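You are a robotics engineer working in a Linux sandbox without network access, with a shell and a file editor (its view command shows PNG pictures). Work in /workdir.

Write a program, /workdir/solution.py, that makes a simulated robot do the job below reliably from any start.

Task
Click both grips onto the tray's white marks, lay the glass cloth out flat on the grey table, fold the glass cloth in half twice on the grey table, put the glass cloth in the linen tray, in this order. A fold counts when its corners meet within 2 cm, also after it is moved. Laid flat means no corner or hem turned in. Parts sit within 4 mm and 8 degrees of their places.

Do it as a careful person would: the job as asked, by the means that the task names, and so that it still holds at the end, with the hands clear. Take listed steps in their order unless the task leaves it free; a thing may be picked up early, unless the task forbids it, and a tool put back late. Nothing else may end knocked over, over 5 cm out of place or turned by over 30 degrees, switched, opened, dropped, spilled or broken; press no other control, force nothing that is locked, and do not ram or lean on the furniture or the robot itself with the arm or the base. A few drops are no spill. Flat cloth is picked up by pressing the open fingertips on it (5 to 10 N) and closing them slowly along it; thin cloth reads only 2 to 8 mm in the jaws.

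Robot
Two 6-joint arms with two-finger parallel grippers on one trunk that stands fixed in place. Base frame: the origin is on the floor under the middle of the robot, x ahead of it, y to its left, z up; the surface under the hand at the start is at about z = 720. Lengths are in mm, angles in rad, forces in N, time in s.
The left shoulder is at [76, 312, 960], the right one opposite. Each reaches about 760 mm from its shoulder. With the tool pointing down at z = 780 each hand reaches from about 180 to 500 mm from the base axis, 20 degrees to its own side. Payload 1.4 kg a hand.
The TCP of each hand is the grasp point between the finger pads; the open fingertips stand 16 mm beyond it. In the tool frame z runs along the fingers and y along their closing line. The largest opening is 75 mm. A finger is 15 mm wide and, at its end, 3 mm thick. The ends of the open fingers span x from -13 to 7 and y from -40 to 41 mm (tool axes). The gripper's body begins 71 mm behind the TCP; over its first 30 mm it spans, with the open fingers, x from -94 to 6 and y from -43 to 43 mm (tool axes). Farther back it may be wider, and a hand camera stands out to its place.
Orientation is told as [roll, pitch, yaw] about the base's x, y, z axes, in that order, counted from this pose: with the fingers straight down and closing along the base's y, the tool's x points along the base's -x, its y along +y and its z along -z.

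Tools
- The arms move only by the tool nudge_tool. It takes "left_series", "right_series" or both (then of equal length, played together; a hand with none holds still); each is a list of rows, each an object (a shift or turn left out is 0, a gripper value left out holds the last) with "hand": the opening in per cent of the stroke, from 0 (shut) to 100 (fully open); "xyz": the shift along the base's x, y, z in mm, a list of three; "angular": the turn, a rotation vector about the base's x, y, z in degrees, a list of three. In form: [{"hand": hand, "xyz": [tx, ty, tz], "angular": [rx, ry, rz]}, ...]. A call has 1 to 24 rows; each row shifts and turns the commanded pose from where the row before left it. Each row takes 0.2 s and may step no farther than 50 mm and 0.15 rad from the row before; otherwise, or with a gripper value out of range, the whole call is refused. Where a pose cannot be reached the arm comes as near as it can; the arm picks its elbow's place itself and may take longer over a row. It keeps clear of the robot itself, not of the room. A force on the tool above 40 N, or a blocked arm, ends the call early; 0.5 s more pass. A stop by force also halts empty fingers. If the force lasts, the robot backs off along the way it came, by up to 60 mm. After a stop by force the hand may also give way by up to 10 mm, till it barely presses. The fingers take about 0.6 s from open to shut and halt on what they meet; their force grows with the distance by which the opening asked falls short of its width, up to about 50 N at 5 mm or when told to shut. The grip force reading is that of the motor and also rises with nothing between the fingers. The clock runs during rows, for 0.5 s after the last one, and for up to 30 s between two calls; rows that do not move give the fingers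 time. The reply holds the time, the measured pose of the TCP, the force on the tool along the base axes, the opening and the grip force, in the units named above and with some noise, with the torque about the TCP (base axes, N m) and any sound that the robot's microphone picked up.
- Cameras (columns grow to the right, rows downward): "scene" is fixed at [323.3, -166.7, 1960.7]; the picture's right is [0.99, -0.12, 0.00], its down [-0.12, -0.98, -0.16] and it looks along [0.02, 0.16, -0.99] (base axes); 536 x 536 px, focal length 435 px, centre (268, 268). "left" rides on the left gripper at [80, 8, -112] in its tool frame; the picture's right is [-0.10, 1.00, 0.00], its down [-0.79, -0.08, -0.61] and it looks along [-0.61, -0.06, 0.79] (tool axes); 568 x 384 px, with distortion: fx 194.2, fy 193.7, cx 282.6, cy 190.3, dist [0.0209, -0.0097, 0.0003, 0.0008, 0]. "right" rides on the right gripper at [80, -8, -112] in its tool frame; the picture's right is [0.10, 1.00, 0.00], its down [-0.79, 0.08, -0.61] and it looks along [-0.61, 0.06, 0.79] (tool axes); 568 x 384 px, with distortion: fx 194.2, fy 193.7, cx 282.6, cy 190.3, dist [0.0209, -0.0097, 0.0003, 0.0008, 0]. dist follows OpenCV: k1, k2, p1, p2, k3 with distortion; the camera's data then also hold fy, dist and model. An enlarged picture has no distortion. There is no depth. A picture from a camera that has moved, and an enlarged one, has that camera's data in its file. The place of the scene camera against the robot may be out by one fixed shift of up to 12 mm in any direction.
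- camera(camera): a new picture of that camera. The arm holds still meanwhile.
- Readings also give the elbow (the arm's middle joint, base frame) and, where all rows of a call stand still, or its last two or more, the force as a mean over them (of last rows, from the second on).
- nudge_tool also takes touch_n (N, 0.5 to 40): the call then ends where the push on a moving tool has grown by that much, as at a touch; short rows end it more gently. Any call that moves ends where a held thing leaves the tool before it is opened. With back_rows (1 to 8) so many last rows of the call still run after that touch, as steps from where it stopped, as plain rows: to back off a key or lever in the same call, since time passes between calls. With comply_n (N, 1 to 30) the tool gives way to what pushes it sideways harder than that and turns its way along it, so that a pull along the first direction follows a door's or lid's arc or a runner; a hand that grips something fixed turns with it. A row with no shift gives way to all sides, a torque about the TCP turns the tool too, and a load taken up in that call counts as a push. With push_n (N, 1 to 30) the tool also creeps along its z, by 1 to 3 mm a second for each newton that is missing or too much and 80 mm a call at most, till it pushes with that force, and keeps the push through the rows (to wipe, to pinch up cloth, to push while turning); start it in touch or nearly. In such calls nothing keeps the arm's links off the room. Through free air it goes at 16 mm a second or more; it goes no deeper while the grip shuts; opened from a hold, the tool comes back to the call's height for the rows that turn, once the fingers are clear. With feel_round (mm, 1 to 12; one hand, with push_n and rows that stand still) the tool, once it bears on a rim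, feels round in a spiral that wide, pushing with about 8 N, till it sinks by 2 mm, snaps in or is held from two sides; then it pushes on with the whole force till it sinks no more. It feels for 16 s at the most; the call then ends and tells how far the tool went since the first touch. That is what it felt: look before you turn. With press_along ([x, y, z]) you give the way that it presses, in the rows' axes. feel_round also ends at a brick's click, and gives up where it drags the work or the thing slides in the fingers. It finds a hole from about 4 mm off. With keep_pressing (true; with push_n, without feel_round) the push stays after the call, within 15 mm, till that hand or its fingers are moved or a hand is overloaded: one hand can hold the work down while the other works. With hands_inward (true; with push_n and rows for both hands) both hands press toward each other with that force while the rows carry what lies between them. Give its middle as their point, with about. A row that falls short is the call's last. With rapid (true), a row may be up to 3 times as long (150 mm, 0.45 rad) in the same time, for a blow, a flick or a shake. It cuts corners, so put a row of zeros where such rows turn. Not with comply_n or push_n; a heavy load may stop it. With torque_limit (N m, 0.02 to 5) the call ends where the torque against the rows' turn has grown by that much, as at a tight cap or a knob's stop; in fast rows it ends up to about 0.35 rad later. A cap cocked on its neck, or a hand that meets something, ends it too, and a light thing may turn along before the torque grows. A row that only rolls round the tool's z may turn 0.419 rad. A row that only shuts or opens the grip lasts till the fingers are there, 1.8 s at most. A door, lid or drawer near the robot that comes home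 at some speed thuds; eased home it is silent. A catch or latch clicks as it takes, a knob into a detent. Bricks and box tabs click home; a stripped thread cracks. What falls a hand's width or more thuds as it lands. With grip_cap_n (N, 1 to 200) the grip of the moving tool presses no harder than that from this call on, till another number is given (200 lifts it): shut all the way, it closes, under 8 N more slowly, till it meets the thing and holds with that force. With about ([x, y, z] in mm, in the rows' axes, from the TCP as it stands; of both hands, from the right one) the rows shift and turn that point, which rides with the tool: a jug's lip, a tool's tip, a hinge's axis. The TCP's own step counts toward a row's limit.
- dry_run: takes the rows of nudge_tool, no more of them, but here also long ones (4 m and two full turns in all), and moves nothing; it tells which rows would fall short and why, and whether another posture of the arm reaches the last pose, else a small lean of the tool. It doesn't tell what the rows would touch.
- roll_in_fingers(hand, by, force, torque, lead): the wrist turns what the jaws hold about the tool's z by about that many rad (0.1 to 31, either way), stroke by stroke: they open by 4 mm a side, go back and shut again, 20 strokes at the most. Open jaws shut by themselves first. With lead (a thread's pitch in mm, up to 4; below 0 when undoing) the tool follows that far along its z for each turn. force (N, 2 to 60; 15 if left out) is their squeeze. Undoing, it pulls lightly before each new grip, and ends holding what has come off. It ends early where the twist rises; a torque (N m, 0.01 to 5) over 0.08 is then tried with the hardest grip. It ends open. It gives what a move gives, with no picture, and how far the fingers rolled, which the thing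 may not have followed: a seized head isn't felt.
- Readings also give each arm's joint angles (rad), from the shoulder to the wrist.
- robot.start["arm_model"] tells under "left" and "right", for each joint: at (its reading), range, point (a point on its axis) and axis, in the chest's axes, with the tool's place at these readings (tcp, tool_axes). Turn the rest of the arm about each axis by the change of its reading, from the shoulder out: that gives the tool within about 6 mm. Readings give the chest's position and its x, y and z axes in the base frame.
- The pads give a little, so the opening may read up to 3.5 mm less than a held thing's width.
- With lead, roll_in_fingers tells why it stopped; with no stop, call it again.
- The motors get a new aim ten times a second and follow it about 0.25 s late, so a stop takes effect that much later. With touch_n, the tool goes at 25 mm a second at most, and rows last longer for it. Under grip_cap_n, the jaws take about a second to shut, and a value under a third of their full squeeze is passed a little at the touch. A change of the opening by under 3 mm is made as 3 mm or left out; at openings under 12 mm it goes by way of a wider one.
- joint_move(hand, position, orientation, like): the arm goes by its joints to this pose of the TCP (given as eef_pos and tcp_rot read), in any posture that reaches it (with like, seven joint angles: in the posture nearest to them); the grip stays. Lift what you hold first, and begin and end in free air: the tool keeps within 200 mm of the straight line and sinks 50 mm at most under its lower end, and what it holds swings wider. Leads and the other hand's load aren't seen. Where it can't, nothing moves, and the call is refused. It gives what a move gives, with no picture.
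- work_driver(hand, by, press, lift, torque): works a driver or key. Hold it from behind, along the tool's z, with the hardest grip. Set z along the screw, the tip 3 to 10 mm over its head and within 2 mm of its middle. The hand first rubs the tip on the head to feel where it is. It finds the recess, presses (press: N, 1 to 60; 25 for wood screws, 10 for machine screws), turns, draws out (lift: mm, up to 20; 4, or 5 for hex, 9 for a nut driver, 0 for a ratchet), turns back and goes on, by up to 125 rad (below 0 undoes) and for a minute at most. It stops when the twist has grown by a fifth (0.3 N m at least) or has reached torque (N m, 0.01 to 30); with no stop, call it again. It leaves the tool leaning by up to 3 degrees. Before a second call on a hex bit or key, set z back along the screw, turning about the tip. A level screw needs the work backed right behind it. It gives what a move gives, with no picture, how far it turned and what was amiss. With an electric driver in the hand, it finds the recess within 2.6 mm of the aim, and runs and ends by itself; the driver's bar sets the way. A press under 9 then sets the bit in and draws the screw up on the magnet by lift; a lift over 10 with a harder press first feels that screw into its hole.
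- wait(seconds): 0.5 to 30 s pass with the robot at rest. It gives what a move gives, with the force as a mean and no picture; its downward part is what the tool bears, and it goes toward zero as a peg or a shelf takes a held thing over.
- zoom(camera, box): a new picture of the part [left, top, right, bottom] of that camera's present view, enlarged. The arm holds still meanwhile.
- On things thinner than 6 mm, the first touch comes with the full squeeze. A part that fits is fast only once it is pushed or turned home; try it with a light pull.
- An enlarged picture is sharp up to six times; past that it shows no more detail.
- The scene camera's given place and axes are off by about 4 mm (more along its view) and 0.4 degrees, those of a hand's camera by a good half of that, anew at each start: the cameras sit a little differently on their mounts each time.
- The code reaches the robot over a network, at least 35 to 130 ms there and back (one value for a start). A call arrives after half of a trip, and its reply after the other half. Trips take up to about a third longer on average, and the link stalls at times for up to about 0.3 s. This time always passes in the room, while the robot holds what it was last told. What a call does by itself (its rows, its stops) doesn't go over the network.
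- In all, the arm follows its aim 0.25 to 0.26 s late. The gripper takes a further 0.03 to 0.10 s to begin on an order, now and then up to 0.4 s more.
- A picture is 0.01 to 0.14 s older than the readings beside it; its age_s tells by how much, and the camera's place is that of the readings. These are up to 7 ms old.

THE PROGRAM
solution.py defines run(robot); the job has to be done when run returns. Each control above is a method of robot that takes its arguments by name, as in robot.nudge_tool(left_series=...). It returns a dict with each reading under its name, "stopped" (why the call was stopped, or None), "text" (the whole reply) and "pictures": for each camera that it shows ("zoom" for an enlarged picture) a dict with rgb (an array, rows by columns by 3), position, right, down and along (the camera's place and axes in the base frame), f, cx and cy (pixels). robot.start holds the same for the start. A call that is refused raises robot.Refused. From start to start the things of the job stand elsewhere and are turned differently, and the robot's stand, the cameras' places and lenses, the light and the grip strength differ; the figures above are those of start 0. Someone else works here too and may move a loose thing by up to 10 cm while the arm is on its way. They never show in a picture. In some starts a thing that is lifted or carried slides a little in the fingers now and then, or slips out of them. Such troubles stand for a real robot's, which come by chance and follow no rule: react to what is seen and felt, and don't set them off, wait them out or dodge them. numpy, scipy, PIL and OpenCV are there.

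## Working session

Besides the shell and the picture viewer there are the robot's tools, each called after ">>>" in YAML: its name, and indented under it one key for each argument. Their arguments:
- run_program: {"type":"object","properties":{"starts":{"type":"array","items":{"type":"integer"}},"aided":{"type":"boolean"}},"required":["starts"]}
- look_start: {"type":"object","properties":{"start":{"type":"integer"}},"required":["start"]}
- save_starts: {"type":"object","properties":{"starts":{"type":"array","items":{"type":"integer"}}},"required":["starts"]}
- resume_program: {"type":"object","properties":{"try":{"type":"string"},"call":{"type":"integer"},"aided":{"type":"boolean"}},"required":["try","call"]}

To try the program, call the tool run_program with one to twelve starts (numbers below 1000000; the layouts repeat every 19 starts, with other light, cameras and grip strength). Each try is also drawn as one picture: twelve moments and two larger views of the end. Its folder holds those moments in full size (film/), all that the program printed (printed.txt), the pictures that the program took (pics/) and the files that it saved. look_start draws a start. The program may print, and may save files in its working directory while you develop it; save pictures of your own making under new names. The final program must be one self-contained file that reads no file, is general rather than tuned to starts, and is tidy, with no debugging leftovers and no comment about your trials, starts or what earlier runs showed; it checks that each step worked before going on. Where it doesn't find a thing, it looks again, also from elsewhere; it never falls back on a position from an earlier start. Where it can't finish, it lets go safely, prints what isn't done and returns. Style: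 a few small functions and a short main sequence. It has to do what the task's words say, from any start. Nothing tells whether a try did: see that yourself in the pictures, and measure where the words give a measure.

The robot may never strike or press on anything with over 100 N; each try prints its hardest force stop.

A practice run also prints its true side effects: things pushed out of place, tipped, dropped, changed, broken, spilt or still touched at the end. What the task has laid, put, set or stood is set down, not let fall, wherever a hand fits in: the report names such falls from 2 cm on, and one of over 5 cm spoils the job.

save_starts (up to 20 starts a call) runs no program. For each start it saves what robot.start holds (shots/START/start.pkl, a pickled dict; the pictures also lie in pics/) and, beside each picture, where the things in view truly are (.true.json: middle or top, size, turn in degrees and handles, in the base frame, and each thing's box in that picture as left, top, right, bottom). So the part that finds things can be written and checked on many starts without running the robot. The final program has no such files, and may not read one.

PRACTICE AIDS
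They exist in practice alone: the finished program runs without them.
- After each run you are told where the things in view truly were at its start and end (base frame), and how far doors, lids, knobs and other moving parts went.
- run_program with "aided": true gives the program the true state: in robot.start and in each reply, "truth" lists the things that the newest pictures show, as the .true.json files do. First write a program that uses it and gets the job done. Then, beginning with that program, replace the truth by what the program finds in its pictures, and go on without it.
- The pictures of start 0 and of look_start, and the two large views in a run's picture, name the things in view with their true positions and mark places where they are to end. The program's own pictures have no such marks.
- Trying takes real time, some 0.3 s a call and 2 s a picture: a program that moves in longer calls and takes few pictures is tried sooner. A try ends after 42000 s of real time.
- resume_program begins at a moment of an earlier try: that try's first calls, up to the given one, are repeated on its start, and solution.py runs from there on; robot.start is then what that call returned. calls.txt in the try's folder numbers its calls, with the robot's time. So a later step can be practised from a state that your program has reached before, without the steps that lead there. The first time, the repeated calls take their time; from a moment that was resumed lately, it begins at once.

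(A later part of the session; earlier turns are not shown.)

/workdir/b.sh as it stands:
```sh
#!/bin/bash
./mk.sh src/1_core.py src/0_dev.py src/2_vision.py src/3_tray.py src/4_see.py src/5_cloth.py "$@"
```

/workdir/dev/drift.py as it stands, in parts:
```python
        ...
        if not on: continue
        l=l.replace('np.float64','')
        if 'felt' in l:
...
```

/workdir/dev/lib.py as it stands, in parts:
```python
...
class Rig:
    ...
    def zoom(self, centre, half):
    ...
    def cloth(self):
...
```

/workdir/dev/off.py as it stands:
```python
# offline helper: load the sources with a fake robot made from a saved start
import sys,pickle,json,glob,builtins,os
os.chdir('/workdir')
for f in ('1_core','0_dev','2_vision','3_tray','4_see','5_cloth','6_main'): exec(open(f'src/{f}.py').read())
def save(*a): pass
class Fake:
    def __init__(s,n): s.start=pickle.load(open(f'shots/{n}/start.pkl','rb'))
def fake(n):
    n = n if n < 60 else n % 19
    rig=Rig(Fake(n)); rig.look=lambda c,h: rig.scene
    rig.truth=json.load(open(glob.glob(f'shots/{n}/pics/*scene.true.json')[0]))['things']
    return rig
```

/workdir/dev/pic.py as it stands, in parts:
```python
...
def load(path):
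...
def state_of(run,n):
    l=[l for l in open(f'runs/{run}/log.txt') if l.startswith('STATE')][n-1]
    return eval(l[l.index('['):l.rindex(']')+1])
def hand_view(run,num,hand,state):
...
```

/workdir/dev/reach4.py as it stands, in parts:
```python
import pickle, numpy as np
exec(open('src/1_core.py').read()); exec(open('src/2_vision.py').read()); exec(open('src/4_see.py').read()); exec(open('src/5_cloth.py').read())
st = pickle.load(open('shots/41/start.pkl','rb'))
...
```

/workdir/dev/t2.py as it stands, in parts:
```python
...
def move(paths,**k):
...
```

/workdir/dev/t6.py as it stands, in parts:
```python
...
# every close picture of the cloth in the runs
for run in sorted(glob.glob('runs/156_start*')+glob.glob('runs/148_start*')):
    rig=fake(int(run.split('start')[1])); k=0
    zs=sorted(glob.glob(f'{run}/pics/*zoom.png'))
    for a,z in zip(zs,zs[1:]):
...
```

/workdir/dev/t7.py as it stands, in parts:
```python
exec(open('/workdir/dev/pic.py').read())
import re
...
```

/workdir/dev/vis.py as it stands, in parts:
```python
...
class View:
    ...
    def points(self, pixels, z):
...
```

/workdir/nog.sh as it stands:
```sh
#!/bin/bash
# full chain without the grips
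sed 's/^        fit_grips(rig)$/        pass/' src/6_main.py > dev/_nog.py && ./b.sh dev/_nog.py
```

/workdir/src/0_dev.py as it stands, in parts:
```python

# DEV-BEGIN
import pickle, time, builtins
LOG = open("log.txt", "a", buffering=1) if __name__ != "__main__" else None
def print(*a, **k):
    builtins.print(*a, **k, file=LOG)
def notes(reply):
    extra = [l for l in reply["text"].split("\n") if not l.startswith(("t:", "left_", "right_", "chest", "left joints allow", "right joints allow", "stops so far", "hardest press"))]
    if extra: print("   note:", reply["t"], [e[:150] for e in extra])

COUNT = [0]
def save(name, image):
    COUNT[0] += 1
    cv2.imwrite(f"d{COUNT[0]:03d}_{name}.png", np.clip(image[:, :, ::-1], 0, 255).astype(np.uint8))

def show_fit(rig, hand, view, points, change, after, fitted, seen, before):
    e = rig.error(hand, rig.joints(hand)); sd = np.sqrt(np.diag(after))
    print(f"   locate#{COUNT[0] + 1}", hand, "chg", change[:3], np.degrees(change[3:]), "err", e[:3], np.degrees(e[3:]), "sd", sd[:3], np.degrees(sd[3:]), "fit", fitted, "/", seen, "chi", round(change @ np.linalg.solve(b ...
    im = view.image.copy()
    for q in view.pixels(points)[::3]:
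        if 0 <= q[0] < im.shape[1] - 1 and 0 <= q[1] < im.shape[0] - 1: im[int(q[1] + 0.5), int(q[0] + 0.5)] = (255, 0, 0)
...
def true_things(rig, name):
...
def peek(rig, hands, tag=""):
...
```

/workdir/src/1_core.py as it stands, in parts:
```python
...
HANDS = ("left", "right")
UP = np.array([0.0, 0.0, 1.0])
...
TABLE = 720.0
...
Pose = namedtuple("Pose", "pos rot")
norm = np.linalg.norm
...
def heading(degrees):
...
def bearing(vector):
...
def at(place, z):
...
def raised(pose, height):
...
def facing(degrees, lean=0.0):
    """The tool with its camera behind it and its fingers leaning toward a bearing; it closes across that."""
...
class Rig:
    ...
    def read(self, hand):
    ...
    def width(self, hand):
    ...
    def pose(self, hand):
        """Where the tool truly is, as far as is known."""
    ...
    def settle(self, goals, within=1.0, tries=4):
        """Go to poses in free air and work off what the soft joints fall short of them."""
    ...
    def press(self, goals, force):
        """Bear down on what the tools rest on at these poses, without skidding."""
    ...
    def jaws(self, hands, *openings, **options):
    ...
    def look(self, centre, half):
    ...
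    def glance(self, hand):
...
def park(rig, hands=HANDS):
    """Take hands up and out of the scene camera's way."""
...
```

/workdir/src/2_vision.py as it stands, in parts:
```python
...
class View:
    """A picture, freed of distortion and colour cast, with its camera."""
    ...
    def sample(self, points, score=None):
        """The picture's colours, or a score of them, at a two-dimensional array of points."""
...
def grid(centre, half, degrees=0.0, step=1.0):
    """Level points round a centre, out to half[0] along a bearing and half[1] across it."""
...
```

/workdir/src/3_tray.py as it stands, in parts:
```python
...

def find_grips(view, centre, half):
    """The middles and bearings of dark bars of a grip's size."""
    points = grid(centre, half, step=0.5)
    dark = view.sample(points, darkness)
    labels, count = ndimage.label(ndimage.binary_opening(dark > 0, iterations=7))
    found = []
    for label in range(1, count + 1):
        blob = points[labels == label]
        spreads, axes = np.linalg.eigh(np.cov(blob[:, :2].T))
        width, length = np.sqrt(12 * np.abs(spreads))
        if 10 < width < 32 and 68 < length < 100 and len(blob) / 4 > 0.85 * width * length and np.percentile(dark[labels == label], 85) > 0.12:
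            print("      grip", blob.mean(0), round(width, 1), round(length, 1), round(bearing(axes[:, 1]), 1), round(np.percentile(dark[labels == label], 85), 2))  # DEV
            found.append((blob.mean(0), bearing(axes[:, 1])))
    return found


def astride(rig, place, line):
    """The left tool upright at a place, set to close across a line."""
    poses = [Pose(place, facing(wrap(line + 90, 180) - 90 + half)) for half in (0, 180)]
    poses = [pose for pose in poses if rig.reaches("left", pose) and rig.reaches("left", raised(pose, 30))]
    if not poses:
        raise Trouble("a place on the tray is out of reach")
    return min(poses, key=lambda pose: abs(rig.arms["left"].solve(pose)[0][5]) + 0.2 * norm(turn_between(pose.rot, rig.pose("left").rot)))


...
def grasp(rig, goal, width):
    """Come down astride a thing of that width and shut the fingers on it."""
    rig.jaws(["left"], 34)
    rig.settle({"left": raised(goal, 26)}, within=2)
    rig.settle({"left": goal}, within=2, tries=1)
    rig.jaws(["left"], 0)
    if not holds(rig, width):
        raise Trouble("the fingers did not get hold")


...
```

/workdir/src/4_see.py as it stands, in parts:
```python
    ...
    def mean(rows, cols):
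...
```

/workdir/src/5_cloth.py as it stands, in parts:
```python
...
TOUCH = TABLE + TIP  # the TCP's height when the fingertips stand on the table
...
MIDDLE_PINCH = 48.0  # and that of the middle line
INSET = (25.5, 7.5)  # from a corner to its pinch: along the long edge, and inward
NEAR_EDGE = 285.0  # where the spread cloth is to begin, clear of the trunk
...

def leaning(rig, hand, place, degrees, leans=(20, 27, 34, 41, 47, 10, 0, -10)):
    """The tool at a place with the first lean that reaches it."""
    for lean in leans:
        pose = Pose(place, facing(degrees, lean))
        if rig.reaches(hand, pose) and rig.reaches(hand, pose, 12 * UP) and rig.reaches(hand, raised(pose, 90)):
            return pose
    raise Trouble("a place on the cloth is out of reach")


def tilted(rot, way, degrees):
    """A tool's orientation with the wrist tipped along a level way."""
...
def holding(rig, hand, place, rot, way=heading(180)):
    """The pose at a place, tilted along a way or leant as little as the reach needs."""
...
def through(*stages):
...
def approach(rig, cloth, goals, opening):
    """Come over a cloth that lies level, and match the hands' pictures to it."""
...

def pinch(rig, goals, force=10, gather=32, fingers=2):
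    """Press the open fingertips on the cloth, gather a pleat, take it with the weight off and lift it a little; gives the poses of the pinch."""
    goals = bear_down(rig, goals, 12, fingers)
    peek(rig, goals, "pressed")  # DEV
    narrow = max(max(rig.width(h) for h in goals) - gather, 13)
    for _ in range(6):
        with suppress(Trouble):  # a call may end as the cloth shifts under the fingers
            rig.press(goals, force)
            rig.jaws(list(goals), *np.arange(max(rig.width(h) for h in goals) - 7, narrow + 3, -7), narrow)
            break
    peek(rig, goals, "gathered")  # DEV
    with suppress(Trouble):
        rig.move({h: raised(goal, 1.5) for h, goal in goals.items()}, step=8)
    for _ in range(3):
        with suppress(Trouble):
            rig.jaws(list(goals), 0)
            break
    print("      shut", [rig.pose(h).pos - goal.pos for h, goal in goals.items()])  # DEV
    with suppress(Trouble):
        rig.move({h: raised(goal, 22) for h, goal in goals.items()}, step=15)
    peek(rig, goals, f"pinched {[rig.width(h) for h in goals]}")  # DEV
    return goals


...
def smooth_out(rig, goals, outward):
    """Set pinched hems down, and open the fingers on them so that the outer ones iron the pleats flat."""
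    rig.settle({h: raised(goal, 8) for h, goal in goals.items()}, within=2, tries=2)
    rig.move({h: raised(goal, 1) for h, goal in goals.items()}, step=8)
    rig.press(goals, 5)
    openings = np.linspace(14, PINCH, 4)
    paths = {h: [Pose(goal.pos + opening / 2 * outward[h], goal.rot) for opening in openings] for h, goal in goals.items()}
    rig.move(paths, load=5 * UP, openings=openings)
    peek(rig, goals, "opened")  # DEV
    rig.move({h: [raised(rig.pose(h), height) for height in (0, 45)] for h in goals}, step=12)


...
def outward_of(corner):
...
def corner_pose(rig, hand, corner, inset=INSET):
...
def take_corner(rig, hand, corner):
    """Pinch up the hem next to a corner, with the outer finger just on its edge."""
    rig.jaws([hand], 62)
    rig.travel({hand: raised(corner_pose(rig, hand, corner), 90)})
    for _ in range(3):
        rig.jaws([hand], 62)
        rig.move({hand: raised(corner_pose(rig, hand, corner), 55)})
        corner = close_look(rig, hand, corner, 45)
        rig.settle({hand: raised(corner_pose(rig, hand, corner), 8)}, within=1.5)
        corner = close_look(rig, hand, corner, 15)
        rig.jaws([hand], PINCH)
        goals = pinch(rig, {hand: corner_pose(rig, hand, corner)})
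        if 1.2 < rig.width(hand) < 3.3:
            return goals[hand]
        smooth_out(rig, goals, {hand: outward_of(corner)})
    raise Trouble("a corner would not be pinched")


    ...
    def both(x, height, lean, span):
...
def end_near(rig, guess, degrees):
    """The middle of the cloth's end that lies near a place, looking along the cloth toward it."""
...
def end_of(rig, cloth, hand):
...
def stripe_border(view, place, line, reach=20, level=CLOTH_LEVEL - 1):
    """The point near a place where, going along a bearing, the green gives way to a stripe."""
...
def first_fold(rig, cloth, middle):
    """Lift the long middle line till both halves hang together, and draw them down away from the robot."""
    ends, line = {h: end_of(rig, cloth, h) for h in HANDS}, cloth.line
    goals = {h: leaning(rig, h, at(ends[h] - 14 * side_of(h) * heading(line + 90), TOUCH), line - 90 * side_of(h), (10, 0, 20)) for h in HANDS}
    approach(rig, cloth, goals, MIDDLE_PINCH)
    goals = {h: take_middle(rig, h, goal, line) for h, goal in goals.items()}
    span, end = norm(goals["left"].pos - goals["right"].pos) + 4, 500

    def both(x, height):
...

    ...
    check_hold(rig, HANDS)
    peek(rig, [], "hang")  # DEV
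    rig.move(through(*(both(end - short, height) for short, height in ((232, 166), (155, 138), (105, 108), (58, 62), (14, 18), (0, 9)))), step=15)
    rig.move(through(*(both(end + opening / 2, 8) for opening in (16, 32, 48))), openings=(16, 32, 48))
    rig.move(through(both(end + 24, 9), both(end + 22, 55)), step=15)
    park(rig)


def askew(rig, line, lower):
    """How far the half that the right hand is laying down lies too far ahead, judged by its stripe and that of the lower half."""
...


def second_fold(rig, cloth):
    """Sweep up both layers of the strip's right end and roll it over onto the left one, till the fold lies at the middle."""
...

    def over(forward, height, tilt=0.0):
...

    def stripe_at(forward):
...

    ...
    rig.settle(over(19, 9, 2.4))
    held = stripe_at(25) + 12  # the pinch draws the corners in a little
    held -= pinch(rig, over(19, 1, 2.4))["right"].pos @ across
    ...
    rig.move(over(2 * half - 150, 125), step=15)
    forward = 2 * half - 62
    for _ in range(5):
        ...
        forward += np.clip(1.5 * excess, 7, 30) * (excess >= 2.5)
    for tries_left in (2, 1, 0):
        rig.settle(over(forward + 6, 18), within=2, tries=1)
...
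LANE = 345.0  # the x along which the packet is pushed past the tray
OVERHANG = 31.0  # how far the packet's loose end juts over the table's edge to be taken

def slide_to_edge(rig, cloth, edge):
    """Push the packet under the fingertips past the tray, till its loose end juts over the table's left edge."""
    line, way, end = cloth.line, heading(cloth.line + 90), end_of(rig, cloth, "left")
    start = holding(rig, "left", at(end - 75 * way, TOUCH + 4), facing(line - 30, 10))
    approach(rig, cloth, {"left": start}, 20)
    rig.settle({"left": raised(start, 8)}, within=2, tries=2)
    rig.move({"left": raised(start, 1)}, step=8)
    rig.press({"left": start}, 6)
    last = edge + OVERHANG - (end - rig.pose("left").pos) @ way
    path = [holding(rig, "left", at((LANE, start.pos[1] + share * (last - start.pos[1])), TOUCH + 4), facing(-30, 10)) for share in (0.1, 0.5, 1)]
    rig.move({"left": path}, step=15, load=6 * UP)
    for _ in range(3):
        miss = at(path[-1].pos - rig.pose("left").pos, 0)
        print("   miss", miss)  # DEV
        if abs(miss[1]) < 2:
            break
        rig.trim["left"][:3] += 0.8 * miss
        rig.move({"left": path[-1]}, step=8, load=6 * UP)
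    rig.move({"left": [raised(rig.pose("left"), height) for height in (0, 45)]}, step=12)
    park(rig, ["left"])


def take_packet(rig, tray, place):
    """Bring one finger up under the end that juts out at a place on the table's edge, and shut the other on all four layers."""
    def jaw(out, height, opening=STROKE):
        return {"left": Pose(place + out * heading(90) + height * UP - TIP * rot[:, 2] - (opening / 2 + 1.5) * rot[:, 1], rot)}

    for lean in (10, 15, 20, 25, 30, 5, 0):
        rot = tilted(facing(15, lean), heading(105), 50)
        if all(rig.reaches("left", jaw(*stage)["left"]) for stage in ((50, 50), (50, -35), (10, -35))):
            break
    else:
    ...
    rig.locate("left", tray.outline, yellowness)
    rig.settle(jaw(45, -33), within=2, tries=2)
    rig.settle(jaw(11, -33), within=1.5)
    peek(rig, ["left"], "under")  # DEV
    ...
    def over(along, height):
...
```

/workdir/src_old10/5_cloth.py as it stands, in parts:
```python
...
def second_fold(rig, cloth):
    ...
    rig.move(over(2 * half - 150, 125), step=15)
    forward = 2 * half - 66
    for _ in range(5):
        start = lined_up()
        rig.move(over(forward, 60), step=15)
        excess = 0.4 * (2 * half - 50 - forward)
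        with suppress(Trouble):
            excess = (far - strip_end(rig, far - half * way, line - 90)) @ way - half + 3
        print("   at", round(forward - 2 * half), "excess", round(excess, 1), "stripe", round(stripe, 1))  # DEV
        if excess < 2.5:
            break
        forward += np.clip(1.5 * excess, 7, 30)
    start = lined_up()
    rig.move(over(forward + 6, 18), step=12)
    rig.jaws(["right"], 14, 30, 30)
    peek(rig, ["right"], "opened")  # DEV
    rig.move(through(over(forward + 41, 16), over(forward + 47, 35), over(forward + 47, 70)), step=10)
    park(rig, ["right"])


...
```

View /workdir/m.png

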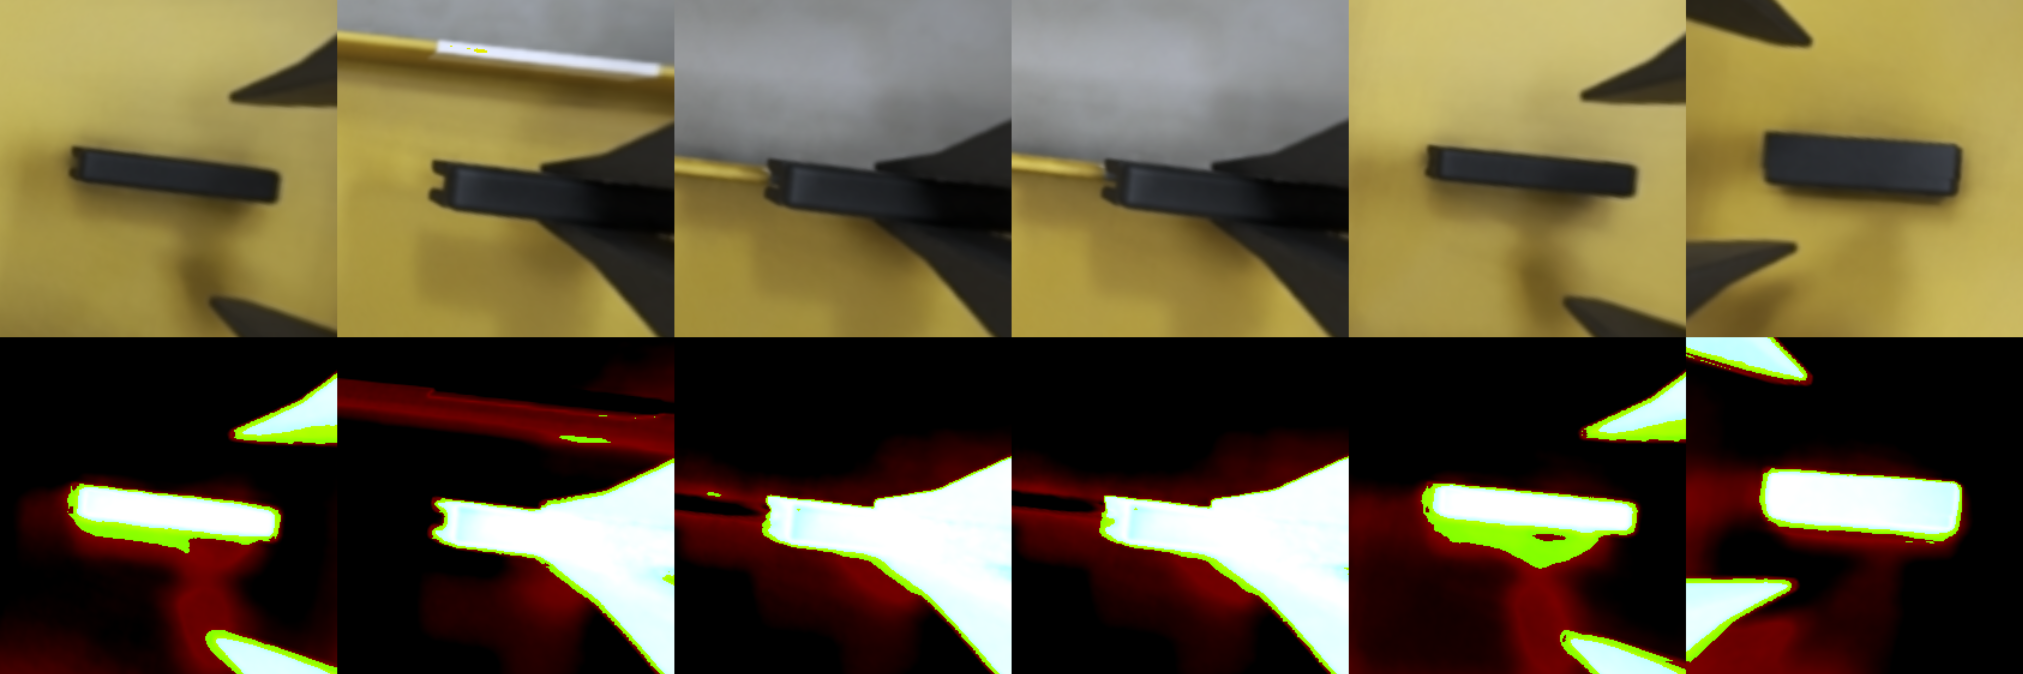

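```bash
cd /workdir && rm -rf src_old11 && cp -r src src_old11 && python3 - <<'EOF'
import re
p='src/3_tray.py'; s=open(p).read()
s=s.replace('''        blob = points[labels == label]
        spreads, axes''','''        depth = np.percentile(dark[labels == label], 85)
        blob = points[(labels == label) & (dark > 0.4 * depth)]  # without its shadow
        spreads, axes''')
s=s.replace('''if 10 < width < 32 and 68 < length < 100 and len(blob) / 4 > 0.85 * width * length and np.percentile(dark[labels == label], 85) > 0.12:''','''if 9 < width < 32 and 66 < length < 100 and len(blob) / 4 > 0.8 * width * length and depth > 0.12:''')
s=s.replace('round(np.percentile(dark[labels == label], 85), 2))','round(depth, 2), round(len(blob) / 4 / width / length, 2))')
s=s.replace('''    rig.jaws(["left"], 34)
    rig.settle({"left": raised(goal, 26)}''','''    rig.jaws(["left"], width + 28)
    rig.settle({"left": raised(goal, 26)}''')
open(p,'w').write(s)

p='src/5_cloth.py'; s=open(p).read()
s=s.replace('INSET = (25.5, 7.5)','INSET = (26.5, 8.5)')
s=s.replace('leans=(20, 27, 34, 41, 47, 10, 0, -10)','leans=(20, 27, 34, 41, 47, 10, 0, -10, -20, -28)')
s=s.replace('''def pinch(rig, goals, force=10, gather=32, fingers=2):
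    """Press the open fingertips on the cloth, gather a pleat, take it with the weight off and lift it a little; gives the poses of the pinch."""''','''def pinch(rig, goals, force=10, fingers=2, keep=0):
    """Press the open fingertips on the cloth, gather a pleat, take it under a lighter push and lift it a little; gives the poses of the pinch."""''')
s=s.replace("for h in goals) - gather, 13)","for h in goals) - 32, 13)")
s=s.replace('''        rig.move({h: raised(goal, 1.5) for h, goal in goals.items()}, step=8)
    for _ in range(3):''','''        rig.press({h: raised(goal, 0 if keep else 1.5) for h, goal in goals.items()}, keep)
    for _ in range(3):''')
s=s.replace('''    paths = {h: [Pose(goal.pos + opening / 2 * outward[h], goal.rot) for opening in openings] for h, goal in goals.items()}
''','''    paths = {h: [Pose(goal.pos + opening * (outward[h] / 2 + 0.02 * UP), tilted(goal.rot, outward[h], 3.5)) for opening in openings] for h, goal in goals.items()}
''')
s=s.replace('''        goals = pinch(rig, {hand: corner_pose(rig, hand, corner)})
        if 1.2 < rig.width(hand) < 3.3:
            return goals[hand]
        smooth_out(rig, goals, {hand: outward_of(corner)})
''','''        goals = pinch(rig, {hand: corner_pose(rig, hand, corner)}, keep=6)
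        if 1.2 < rig.width(hand) < 3.3:
            return goals[hand]
        if rig.width(hand) > 1.2:
            smooth_out(rig, goals, {hand: outward_of(corner)})
''')
a=s.index('def askew'); b=s.index('def second_fold')
s=s[:a]+'''def askew(rig, line):
    """How far the half that the right hand is laying down lies too far ahead, judged by its stripe and that of the lower half."""
    view, place, way, behind = rig.glance("right"), rig.pose("right").pos, heading(line + 90), np.arange(-120, -44, 15)
    lower = stripe_border(view, place + 27 * way, line, 40) @ heading(line)
    upper = [stripe_border(view, place + back * way, line, 40, TABLE + 5) @ heading(line) for back in behind]
    print("      top stripe", np.array(upper) - lower, "hand", round(place @ heading(line) - lower, 1)); save("peek", view.image)  # DEV
    return np.polyval(np.polyfit(behind, upper, 1), 27) - lower + 9


'''+s[b:]
a=s.index('    forward = 2 * half - 62'); b=s.index('    for tries_left')
s=s[:a]+'''    forward = 2 * half - 66
    for _ in range(5):
        with suppress(Trouble):
            seen = stripe_at(2 * half - 20)
            print("   lower", round(seen - lower, 1), "held", round(held, 1))  # DEV
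            lower = seen if abs(seen - lower) < 16 else lower
        start += (lower - held - start @ across) * across
        rig.settle(over(forward, 60), within=2, tries=2)
        excess = 0.4 * (2 * half - 50 - forward)
        with suppress(Trouble):
            excess = (far - end_near(rig, far - half * way, line - 90)) @ way - half + 3
        print("   at", round(forward - 2 * half), "excess", round(excess, 1))  # DEV
        if excess < 2.5:
            break
        forward += np.clip(1.4 * excess, 6, 25)
'''+s[b:]
s=s.replace('askew(rig, line, lower)','askew(rig, line)')
s=s.replace("held = stripe_at(25) + 12  #","held = stripe_at(25) + 9  #")
a=s.index('def slide_to_edge'); b=s.index('def take_packet')
s=s[:a]+'''def slide_to_edge(rig, cloth, edge):
    """Push the packet under the fingertips past the tray, till its loose end juts over the table's left edge."""
    line, way = cloth.line, heading(cloth.line + 90)
    loose, closed = (end_of(rig, cloth, hand) for hand in HANDS)
    start = holding(rig, "left", at(loose - 75 * way, TOUCH + 4), facing(line - 30, 10))
    approach(rig, cloth, {"left": start}, 20)
    rig.settle({"left": raised(start, 8)}, within=2, tries=2)
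    rig.move({"left": raised(start, 1)}, step=8)
    rig.press({"left": start}, 6)
    last, fold = edge + OVERHANG - (loose - rig.pose("left").pos) @ way, edge + OVERHANG - (loose - closed) @ way
    path = [holding(rig, "left", at((LANE, start.pos[1] + share * (last - start.pos[1])), TOUCH + 4), facing(-30, 10)) for share in (0.1, 0.5, 1)]
    rig.move({"left": path}, step=15, load=6 * UP)
    for _ in range(4):
        miss = at(path[-1].pos - rig.pose("left").pos, 0)
        print("   miss", miss)  # DEV
        with suppress(Trouble):
            miss[1] = np.clip(fold - end_near(rig, (LANE, fold), -90)[1], miss[1] - 15, miss[1] + 15)
        print("   seen", miss)  # DEV
        if -4 < miss[1] < 2.5:
            break
        rig.trim["left"][:3] += 0.8 * miss
        rig.move({"left": path[-1]}, step=8, load=6 * UP)
    rig.move({"left": [raised(rig.pose("left"), height) for height in (0, 45)]}, step=12)
    park(rig, ["left"])


'''+s[b:]
s=s.replace("(50, 50), (50, -35), (10, -35)","(50, 50), (50, -38), (10, -38)").replace("jaw(45, -33)","jaw(45, -36)").replace("jaw(11, -33)","jaw(11, -36)")
s=s.replace('''    peek(rig, [], "hang")  # DEV
    rig.move(through(*(both(end - short''','''    peek(rig, [], "hang")  # DEV
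    variants(rig, both, end)  # DEV
    rig.move(through(*(both(end - short''')
open(p,'w').write(s)
open('src/0_dev.py','a').write('''# DEV-BEGIN
def variants(rig, both, end):
    V = {
        "V0": ((232, 166), (155, 138), (105, 108), (58, 62), (14, 18), (0, 9)),
        "low": ((232, 166), (195, 138), (155, 100), (112, 55), (75, 22), (10, 16), (0, 9)),
        "mid": ((232, 166), (185, 138), (140, 100), (100, 65), (45, 45), (10, 18), (0, 9)),
        "back": ((130, 175), (140, 160), (238, 138), (225, 146), (155, 138), (105, 108), (58, 62), (14, 18), (0, 9)),
    }
    for name, path in V.items():
        rig.move(through(*(both(end - short, height) for short, height in path)), step=15)
        mismatch(rig, name)
        rig.move(through(both(end - 80, 110), both(end - 150, 180), both(end - 238, 175)), step=25)
        mismatch(rig, "hang")
def mismatch(rig, tag):
    rig.look((450, -100), 420)
    c = np.array(true_things(rig, "glass cloth")[0]["own_corners"])
    print("   VAR", tag, (c[0] - c[1]).astype(int), (c[3] - c[2]).astype(int), c[0].astype(int), c[3].astype(int))
# DEV-END
''')
EOF
cat > dev/t8.py <<'EOF'
exec(open('/workdir/dev/pic.py').read())
P=builtins.print
print=lambda *a:None
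# scene zooms of the first grip search in all full runs
for run in sorted(glob.glob('runs/157_start*')+glob.glob('runs/110_start*')+glob.glob('runs/095_start*')+glob.glob('runs/156_start*')):
    z=sorted(glob.glob(f'{run}/pics/*zoom.png'))
    import re
    t=re.search(r'tray \[ *([\d.]+) +([\d.]+)',open(run+'/log.txt').read()); c=np.array([float(t.group(1)),float(t.group(2))])
    rows=[]
    print=lambda *a: rows.append((a[2],a[3],round(float(a[5]),2),a[6]))
    find_grips(View(load(z[2])),at(c,736),260)
    P(run[5:],str(rows).replace('np.float64',''))
EOF
python3 dev/t8.py; ./nog.sh
```

```text
095_start0 [((19.9), (84.5), 0.24, (0.88)), ((13.9), (79.6), 0.21, (1.02)), ((14.8), (78.9), 0.2, (1.01))]
095_start1 [((14.3), (78.8), 0.21, (1.01)), ((14.9), (78.9), 0.21, (1.01))]
095_start10 [((13.1), (77.8), 0.24, (1.02)), ((13.9), (78.0), 0.16, (1.02))]
095_start11 [((14.4), (77.0), 0.24, (1.02)), ((13.1), (75.7), 0.17, (1.01))]
095_start2 [((14.8), (74.5), 0.22, (1.02))]
095_start3 [((15.3), (77.3), 0.21, (1.02)), ((14.3), (77.5), 0.18, (1.02))]
095_start4 [((14.8), (77.0), 0.28, (1.02)), ((15.4), (77.6), 0.22, (1.02))]
095_start5 [((16.5), (77.8), 0.2, (1.0)), ((17.8), (75.9), 0.18, (0.98))]
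095_start6 [((14.2), (76.2), 0.22, (1.02)), ((12.7), (75.1), 0.17, (1.02))]
095_start7 [((13.4), (77.9), 0.3, (1.03)), ((14.9), (78.9), 0.19, (1.02))]
095_start8 [((17.8), (86.6), 0.16, (0.94)), ((15.5), (77.1), 0.19, (1.02)), ((16.9), (75.6), 0.18, (1.02))]
095_start9 [((16.2), (78.3), 0.2, (0.81)), ((15.0), (77.8), 0.18, (1.02))]
110_start40 [((15.5), (76.4), 0.23, (1.01))]
110_start41 [((14.2), (67.7), 0.12, (0.91)), ((14.3), (79.7), 0.23, (1.01)), ((15.7), (79.3), 0.23, (1.01))]
110_start42 [((14.6), (76.8), 0.25, (1.02)), ((13.7), (74.9), 0.21, (0.88))]
110_start43 [((14.7), (77.5), 0.2, (1.01)), ((16.3), (76.7), 0.19, (1.02))]
110_start44 [((13.1), (75.9), 0.26, (1.02)), ((14.3), (76.4), 0.18, (1.02))]
110_start45 [((14.1), (76.0), 0.28, (1.02)), ((13.6), (76.9), 0.19, (1.02))]
110_start46 [((16.5), (77.0), 0.2, (0.99)), ((19.4), (75.4), 0.19, (1.01))]
110_start47 [((14.2), (78.0), 0.18, (1.01)), ((14.8), (77.5), 0.2, (1.02))]
156_start40 [((16.0), (76.1), 0.25, (1.01))]
156_start45 [((14.2), (77.0), 0.28, (1.02)), ((13.6), (77.9), 0.2, (1.01))]
156_start47 [((12.6), (77.8), 0.17, (0.97)), ((13.1), (76.7), 0.17, (1.01))]
156_start52 [((15.0), (76.6), 0.18, (1.02)), ((15.5), (75.7), 0.2, (1.02))]
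156_start54 [((14.7), (76.8), 0.28, (1.02)), ((14.2), (76.9), 0.2, (1.02))]
156_start59 [((12.4), (78.3), 0.17, (1.01))]
157_start45 [((14.1), (77.0), 0.28, (1.02)), ((13.6), (77.9), 0.2, (1.01))]
157_start59 [((12.4), (78.3), 0.17, (1.01))]
157_start60 [((14.6), (76.3), 0.21, (1.01)), ((15.4), (75.3), 0.18, (1.0))]
157_start61 [((14.0), (77.1), 0.23, (1.01)), ((13.5), (76.7), 0.18, (1.02))]
157_start62 [((14.7), (90.5), 0.31, (1.0)), ((14.4), (76.5), 0.15, (0.82)), ((12.6), (76.6), 0.15, (1.0))]
157_start63 [((13.5), (76.0), 0.29, (1.03)), ((14.5), (78.0), 0.21, (1.02))]
157_start64 [((12.8), (76.0), 0.31, (1.03)), ((14.2), (77.9), 0.21, (1.02))]
157_start65 [((15.5), (75.7), 0.2, (0.82)), ((17.4), (73.5), 0.2, (1.01))]
157_start66 [((13.8), (77.2), 0.16, (1.01))]
157_start67 [((14.0), (76.1), 0.23, (1.02)), ((13.4), (76.5), 0.17, (1.01))]
157_start68 [((14.0), (76.3), 0.25, (1.01)), ((14.1), (75.3), 0.17, (1.0))]
157_start69 [((14.0), (79.0), 0.2, (1.02)), ((15.0), (79.5), 0.22, (1.02))]
built
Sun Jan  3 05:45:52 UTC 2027
```

```bash
cd /workdir && cat > dev/t8.py <<'EOF'
exec(open('/workdir/dev/pic.py').read())
P=builtins.print
import re
out=[]
for run in '095_start2 110_start40 157_start59 157_start66 095_start9 110_start42 157_start65 095_start0 095_start8 110_start41 157_start62'.split():
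    run='runs/'+run
    z=sorted(glob.glob(f'{run}/pics/*zoom.png'))
    T=open(run+'/log.txt').read()
    t=re.search(r'tray \[ *([\d.]+) +([\d.]+)',T); c=np.array([float(t.group(1)),float(t.group(2))])
    P(run,re.findall(r'grip \[.*',T[:T.index('locate')]))
    v=View(load(z[2])); pts=grid(at(c,736),190,step=1)
    im=v.sample(pts); d=v.sample(pts,darkness)
    out.append(np.vstack([im,np.dstack([np.clip(128+400*d,0,255),(d>0)*255,(d>0.08)*255])]))
out.append(out[-1]*0)
cv2.imwrite('m.png',cv2.resize(np.vstack([np.hstack(out[:6]),np.hstack(out[6:])]).astype(np.uint8)[:,:,::-1],None,fx=0.85,fy=0.85))
EOF
python3 dev/t8.py
```

```text
runs/095_start2 []
runs/110_start40 []
runs/157_start59 []
runs/157_start66 ['grip [457.2 229.  736. ] 13.7 78.8 88.1 0.15', 'grip [555.1 185.9 736. ] 15.0 78.4 87.9 0.18']
runs/095_start9 ['grip [447.9 242.3 736. ] 16.8 78.5 88.0 0.19', 'grip [547.6 198.5 736. ] 17.5 76.4 87.9 0.18']
runs/110_start42 []
runs/157_start65 ['grip [388.6 280.6 736. ] 20.6 78.0 95.2 0.2', 'grip [492.1 247.  736. ] 21.3 76.9 93.4 0.19']
runs/095_start0 ['grip [393.1 275.  736. ] 14.7 81.0 89.5 0.21', 'grip [492.3 235.  736. ] 15.7 79.9 89.7 0.2']
runs/095_start8 ['grip [319.1 392.3 736. ] 31.9 95.7 178.8 0.16', 'grip [387.  273.2 736. ] 17.2 78.1 92.8 0.19', 'grip [490.8 237.7 736. ] 18.9 76.0 92.1 0.18']
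runs/110_start41 ['grip [406.9 339.  736. ] 15.8 81.2 87.0 0.23', 'grip [504.1 293.6 736. ] 16.9 81.1 86.7 0.23']
runs/157_start62 ['grip [406.1 274.6 736. ] 15.4 79.7 80.5 0.16', 'grip [498.3 217.9 736. ] 15.8 78.0 80.1 0.15']
```

View /workdir/m.png

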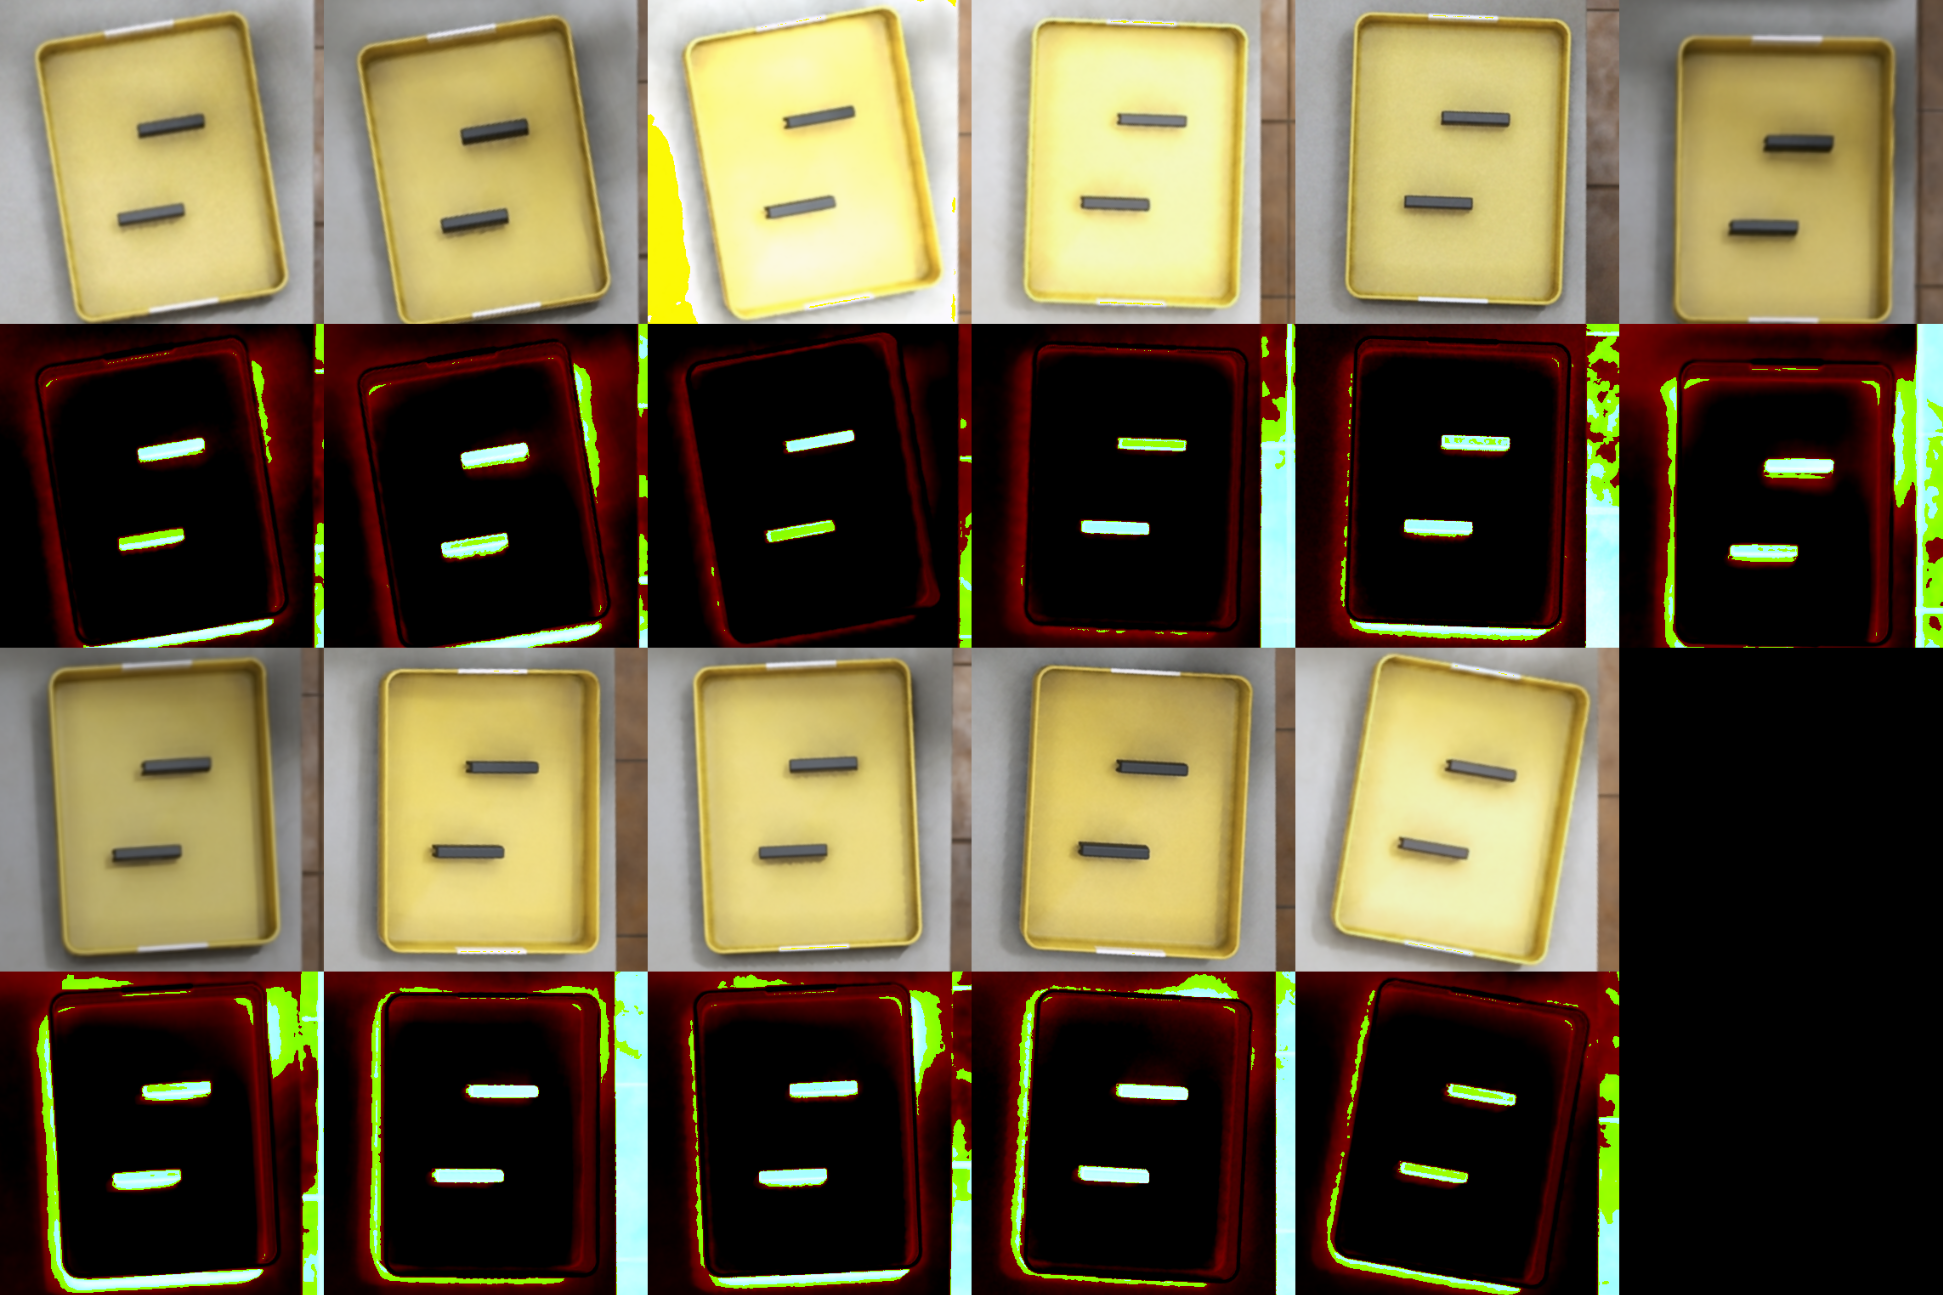

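```bash
cd /workdir && python3 - <<'EOF'
p='src/3_tray.py'; s=open(p).read()
a=s.index('def find_grips'); b=s.index('def astride')
s=s[:a]+'''def find_grips(view, centre, half):
    """The middles and bearings of dark bars of a grip's size."""
    points = grid(centre, half, step=0.5)
    dark, found = view.sample(points, darkness), []
    for least in (0.14, 0.07, 0.0, -0.07):  # the strictest first, since it leaves out a bar's shadow
        labels, _ = ndimage.label(cv2.morphologyEx((dark > least).astype(np.uint8), cv2.MORPH_OPEN, np.ones((9, 9))))
        for label in np.nonzero(np.bincount(labels.ravel())[1:] > 2500)[0] + 1:
            blob = points[labels == label]
            spreads, axes = np.linalg.eigh(np.cov(blob[:, :2].T))
            width, length = np.sqrt(12 * np.abs(spreads))
            bar = 11.5 < width < 30 and 70 < length < 95 and len(blob) / 4 > 0.96 * width * length and np.percentile(dark[labels == label], 85) > 0.1
            if bar and all(norm(blob.mean(0) - other) > 10 for other, _ in found):
                print("      grip", blob.mean(0), round(width, 1), round(length, 1), round(bearing(axes[:, 1]), 1), least, round(len(blob) / 4 / width / length, 2))  # DEV
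                found.append((blob.mean(0), bearing(axes[:, 1])))
    return found


'''+s[b:]
open(p,'w').write(s)
EOF
cat > dev/t8.py <<'EOF'
exec(open('/workdir/dev/pic.py').read())
P=builtins.print
import re,time
for run in sorted(glob.glob('runs/157_start*')+glob.glob('runs/110_start*')+glob.glob('runs/095_start*')+glob.glob('runs/156_start*')):
    z=sorted(glob.glob(f'{run}/pics/*zoom.png'))
    t=re.search(r'tray \[ *([\d.]+) +([\d.]+)',open(run+'/log.txt').read()); c=np.array([float(t.group(1)),float(t.group(2))])
    rows=[]
    print=lambda *a: rows.append(f'{a[2]}x{a[3]}/{a[5]}/{a[6]}')
    t0=time.time(); find_grips(View(load(z[2])),at(c,736),260); t0=time.time()-t0
    rows.append('|'); k=0
    for f in sorted(glob.glob(f'{run}/pics/*_left.png'))[:14]:
        v,p=hand_view(run[5:],int(f[-12:-9]),'left',[0.0]*15)
        if 790<p.pos[2]<815 and abs(p.pos[0]-c[0])<140 and abs(p.pos[1]-c[1])<70 and k<2:
            k+=1
            if not find_grips(v,at(p.pos,736),75): rows.append('NONE')
    P(run[5:],round(t0,1),' '.join(rows))
EOF
python3 dev/t8.py
```

```text
095_start0 0.2 12.9x71.3/0.14/1.0 14.9x79.3/0.07/1.01 | 13.4x81.9/0.14/1.02 14.2x82.3/0.14/1.02
095_start1 0.2 12.7x73.8/0.14/0.99 15.0x79.0/0.07/1.01 | 13.1x81.3/0.14/1.02 13.9x82.0/0.14/1.02
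095_start10 0.2 12.0x76.0/0.14/1.02 13.8x77.7/0.07/1.01 | 12.8x79.7/0.14/1.02 13.4x80.3/0.14/1.01
095_start11 0.2 12.8x75.9/0.14/1.02 13.0x76.1/0.07/1.01 | 13.3x81.5/0.14/1.01 14.3x81.1/0.14/1.01
095_start2 0.2 15.3x74.9/0.07/1.02 15.8x75.4/0.0/1.02 | 13.9x82.2/0.14/1.01 14.2x81.6/0.14/1.01
095_start3 0.2 15.4x77.6/0.07/1.01 14.4x77.5/0.07/1.01 | 12.9x81.6/0.14/1.02 13.3x82.0/0.14/1.02
095_start4 0.2 13.9x76.1/0.14/1.02 14.2x74.6/0.14/1.0 | 13.3x79.2/0.14/1.02 13.9x81.5/0.14/1.02
095_start5 0.2 17.4x90.1/0.14/1.0 16.6x78.2/0.07/1.01 15.8x77.5/0.07/1.01 | 13.5x82.1/0.14/1.02 NONE
095_start6 0.2 12.6x74.8/0.14/1.02 12.6x75.5/0.07/1.01 | 13.3x82.0/0.14/1.01 13.8x82.3/0.14/1.01
095_start7 0.2 12.5x77.1/0.14/1.02 28.5x72.9/0.07/0.96 15.0x78.7/0.07/1.02 | 13.4x80.0/0.14/1.02 13.6x79.5/0.14/1.02
095_start8 0.2 15.6x77.6/0.07/1.01 16.8x75.8/0.07/1.02 | 13.8x78.5/0.14/1.01 13.9x77.6/0.14/1.01
095_start9 0.2 14.8x78.1/0.07/1.01 16.7x79.4/0.0/1.01 | 13.0x81.2/0.14/1.02 13.8x80.6/0.14/1.02
110_start40 0.2 14.0x71.9/0.14/1.0 20.7x75.3/0.0/1.01 | 14.4x82.0/0.14/1.01 14.4x82.7/0.14/1.01
110_start41 0.2 13.4x78.6/0.14/1.01 15.9x79.8/0.07/1.01 | 13.2x80.3/0.14/1.01 13.2x81.4/0.14/1.02
110_start42 0.2 13.3x75.6/0.14/1.02 13.9x75.1/0.07/1.02 | 13.6x81.6/0.14/1.01 14.5x82.5/0.14/1.02
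110_start43 0.2 15.1x77.2/0.07/1.02 16.6x76.9/0.07/1.01 | 13.1x80.1/0.14/1.02 13.5x81.0/0.14/1.02
110_start44 0.2 11.9x74.9/0.14/1.02 14.3x76.5/0.07/1.02 | 12.5x79.4/0.14/1.02 12.9x78.2/0.14/1.02
110_start45 0.2 13.1x75.0/0.14/1.02 13.6x77.1/0.07/1.02 | 13.2x79.7/0.14/1.01 13.7x80.4/0.14/1.02
110_start46 0.2 16.2x73.2/0.07/1.0 15.5x78.0/0.07/1.02 19.7x75.2/0.07/1.01 | 13.9x81.0/0.14/1.01 14.2x81.1/0.14/1.01
110_start47 0.2 13.4x77.1/0.14/1.01 14.2x78.0/0.07/1.01 | 13.8x79.1/0.14/1.02 14.1x80.7/0.14/1.02
156_start40 0.2 14.6x75.3/0.14/1.02 19.9x76.1/0.0/1.02 | 14.4x82.0/0.14/1.01 NONETraceback (most recent call last):
  File "/workdir/dev/t8.py", line 12, in <module>
    v,p=hand_view(run[5:],int(f[-12:-9]),'left',[0.0]*15)
        ~~~~~~~~~^^^^^^^^^^^^^^^^^^^^^^^^^^^^^^^^^^^^^^^^
  File "<string>", line 11, in hand_view
  File "<string>", line 4, in load
FileNotFoundError: [Errno 2] No such file or directory: 'runs/156_start45/pics/034_left.json'
```

```bash
cd /workdir && ./nog.sh
```

```text
built
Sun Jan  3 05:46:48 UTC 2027
```

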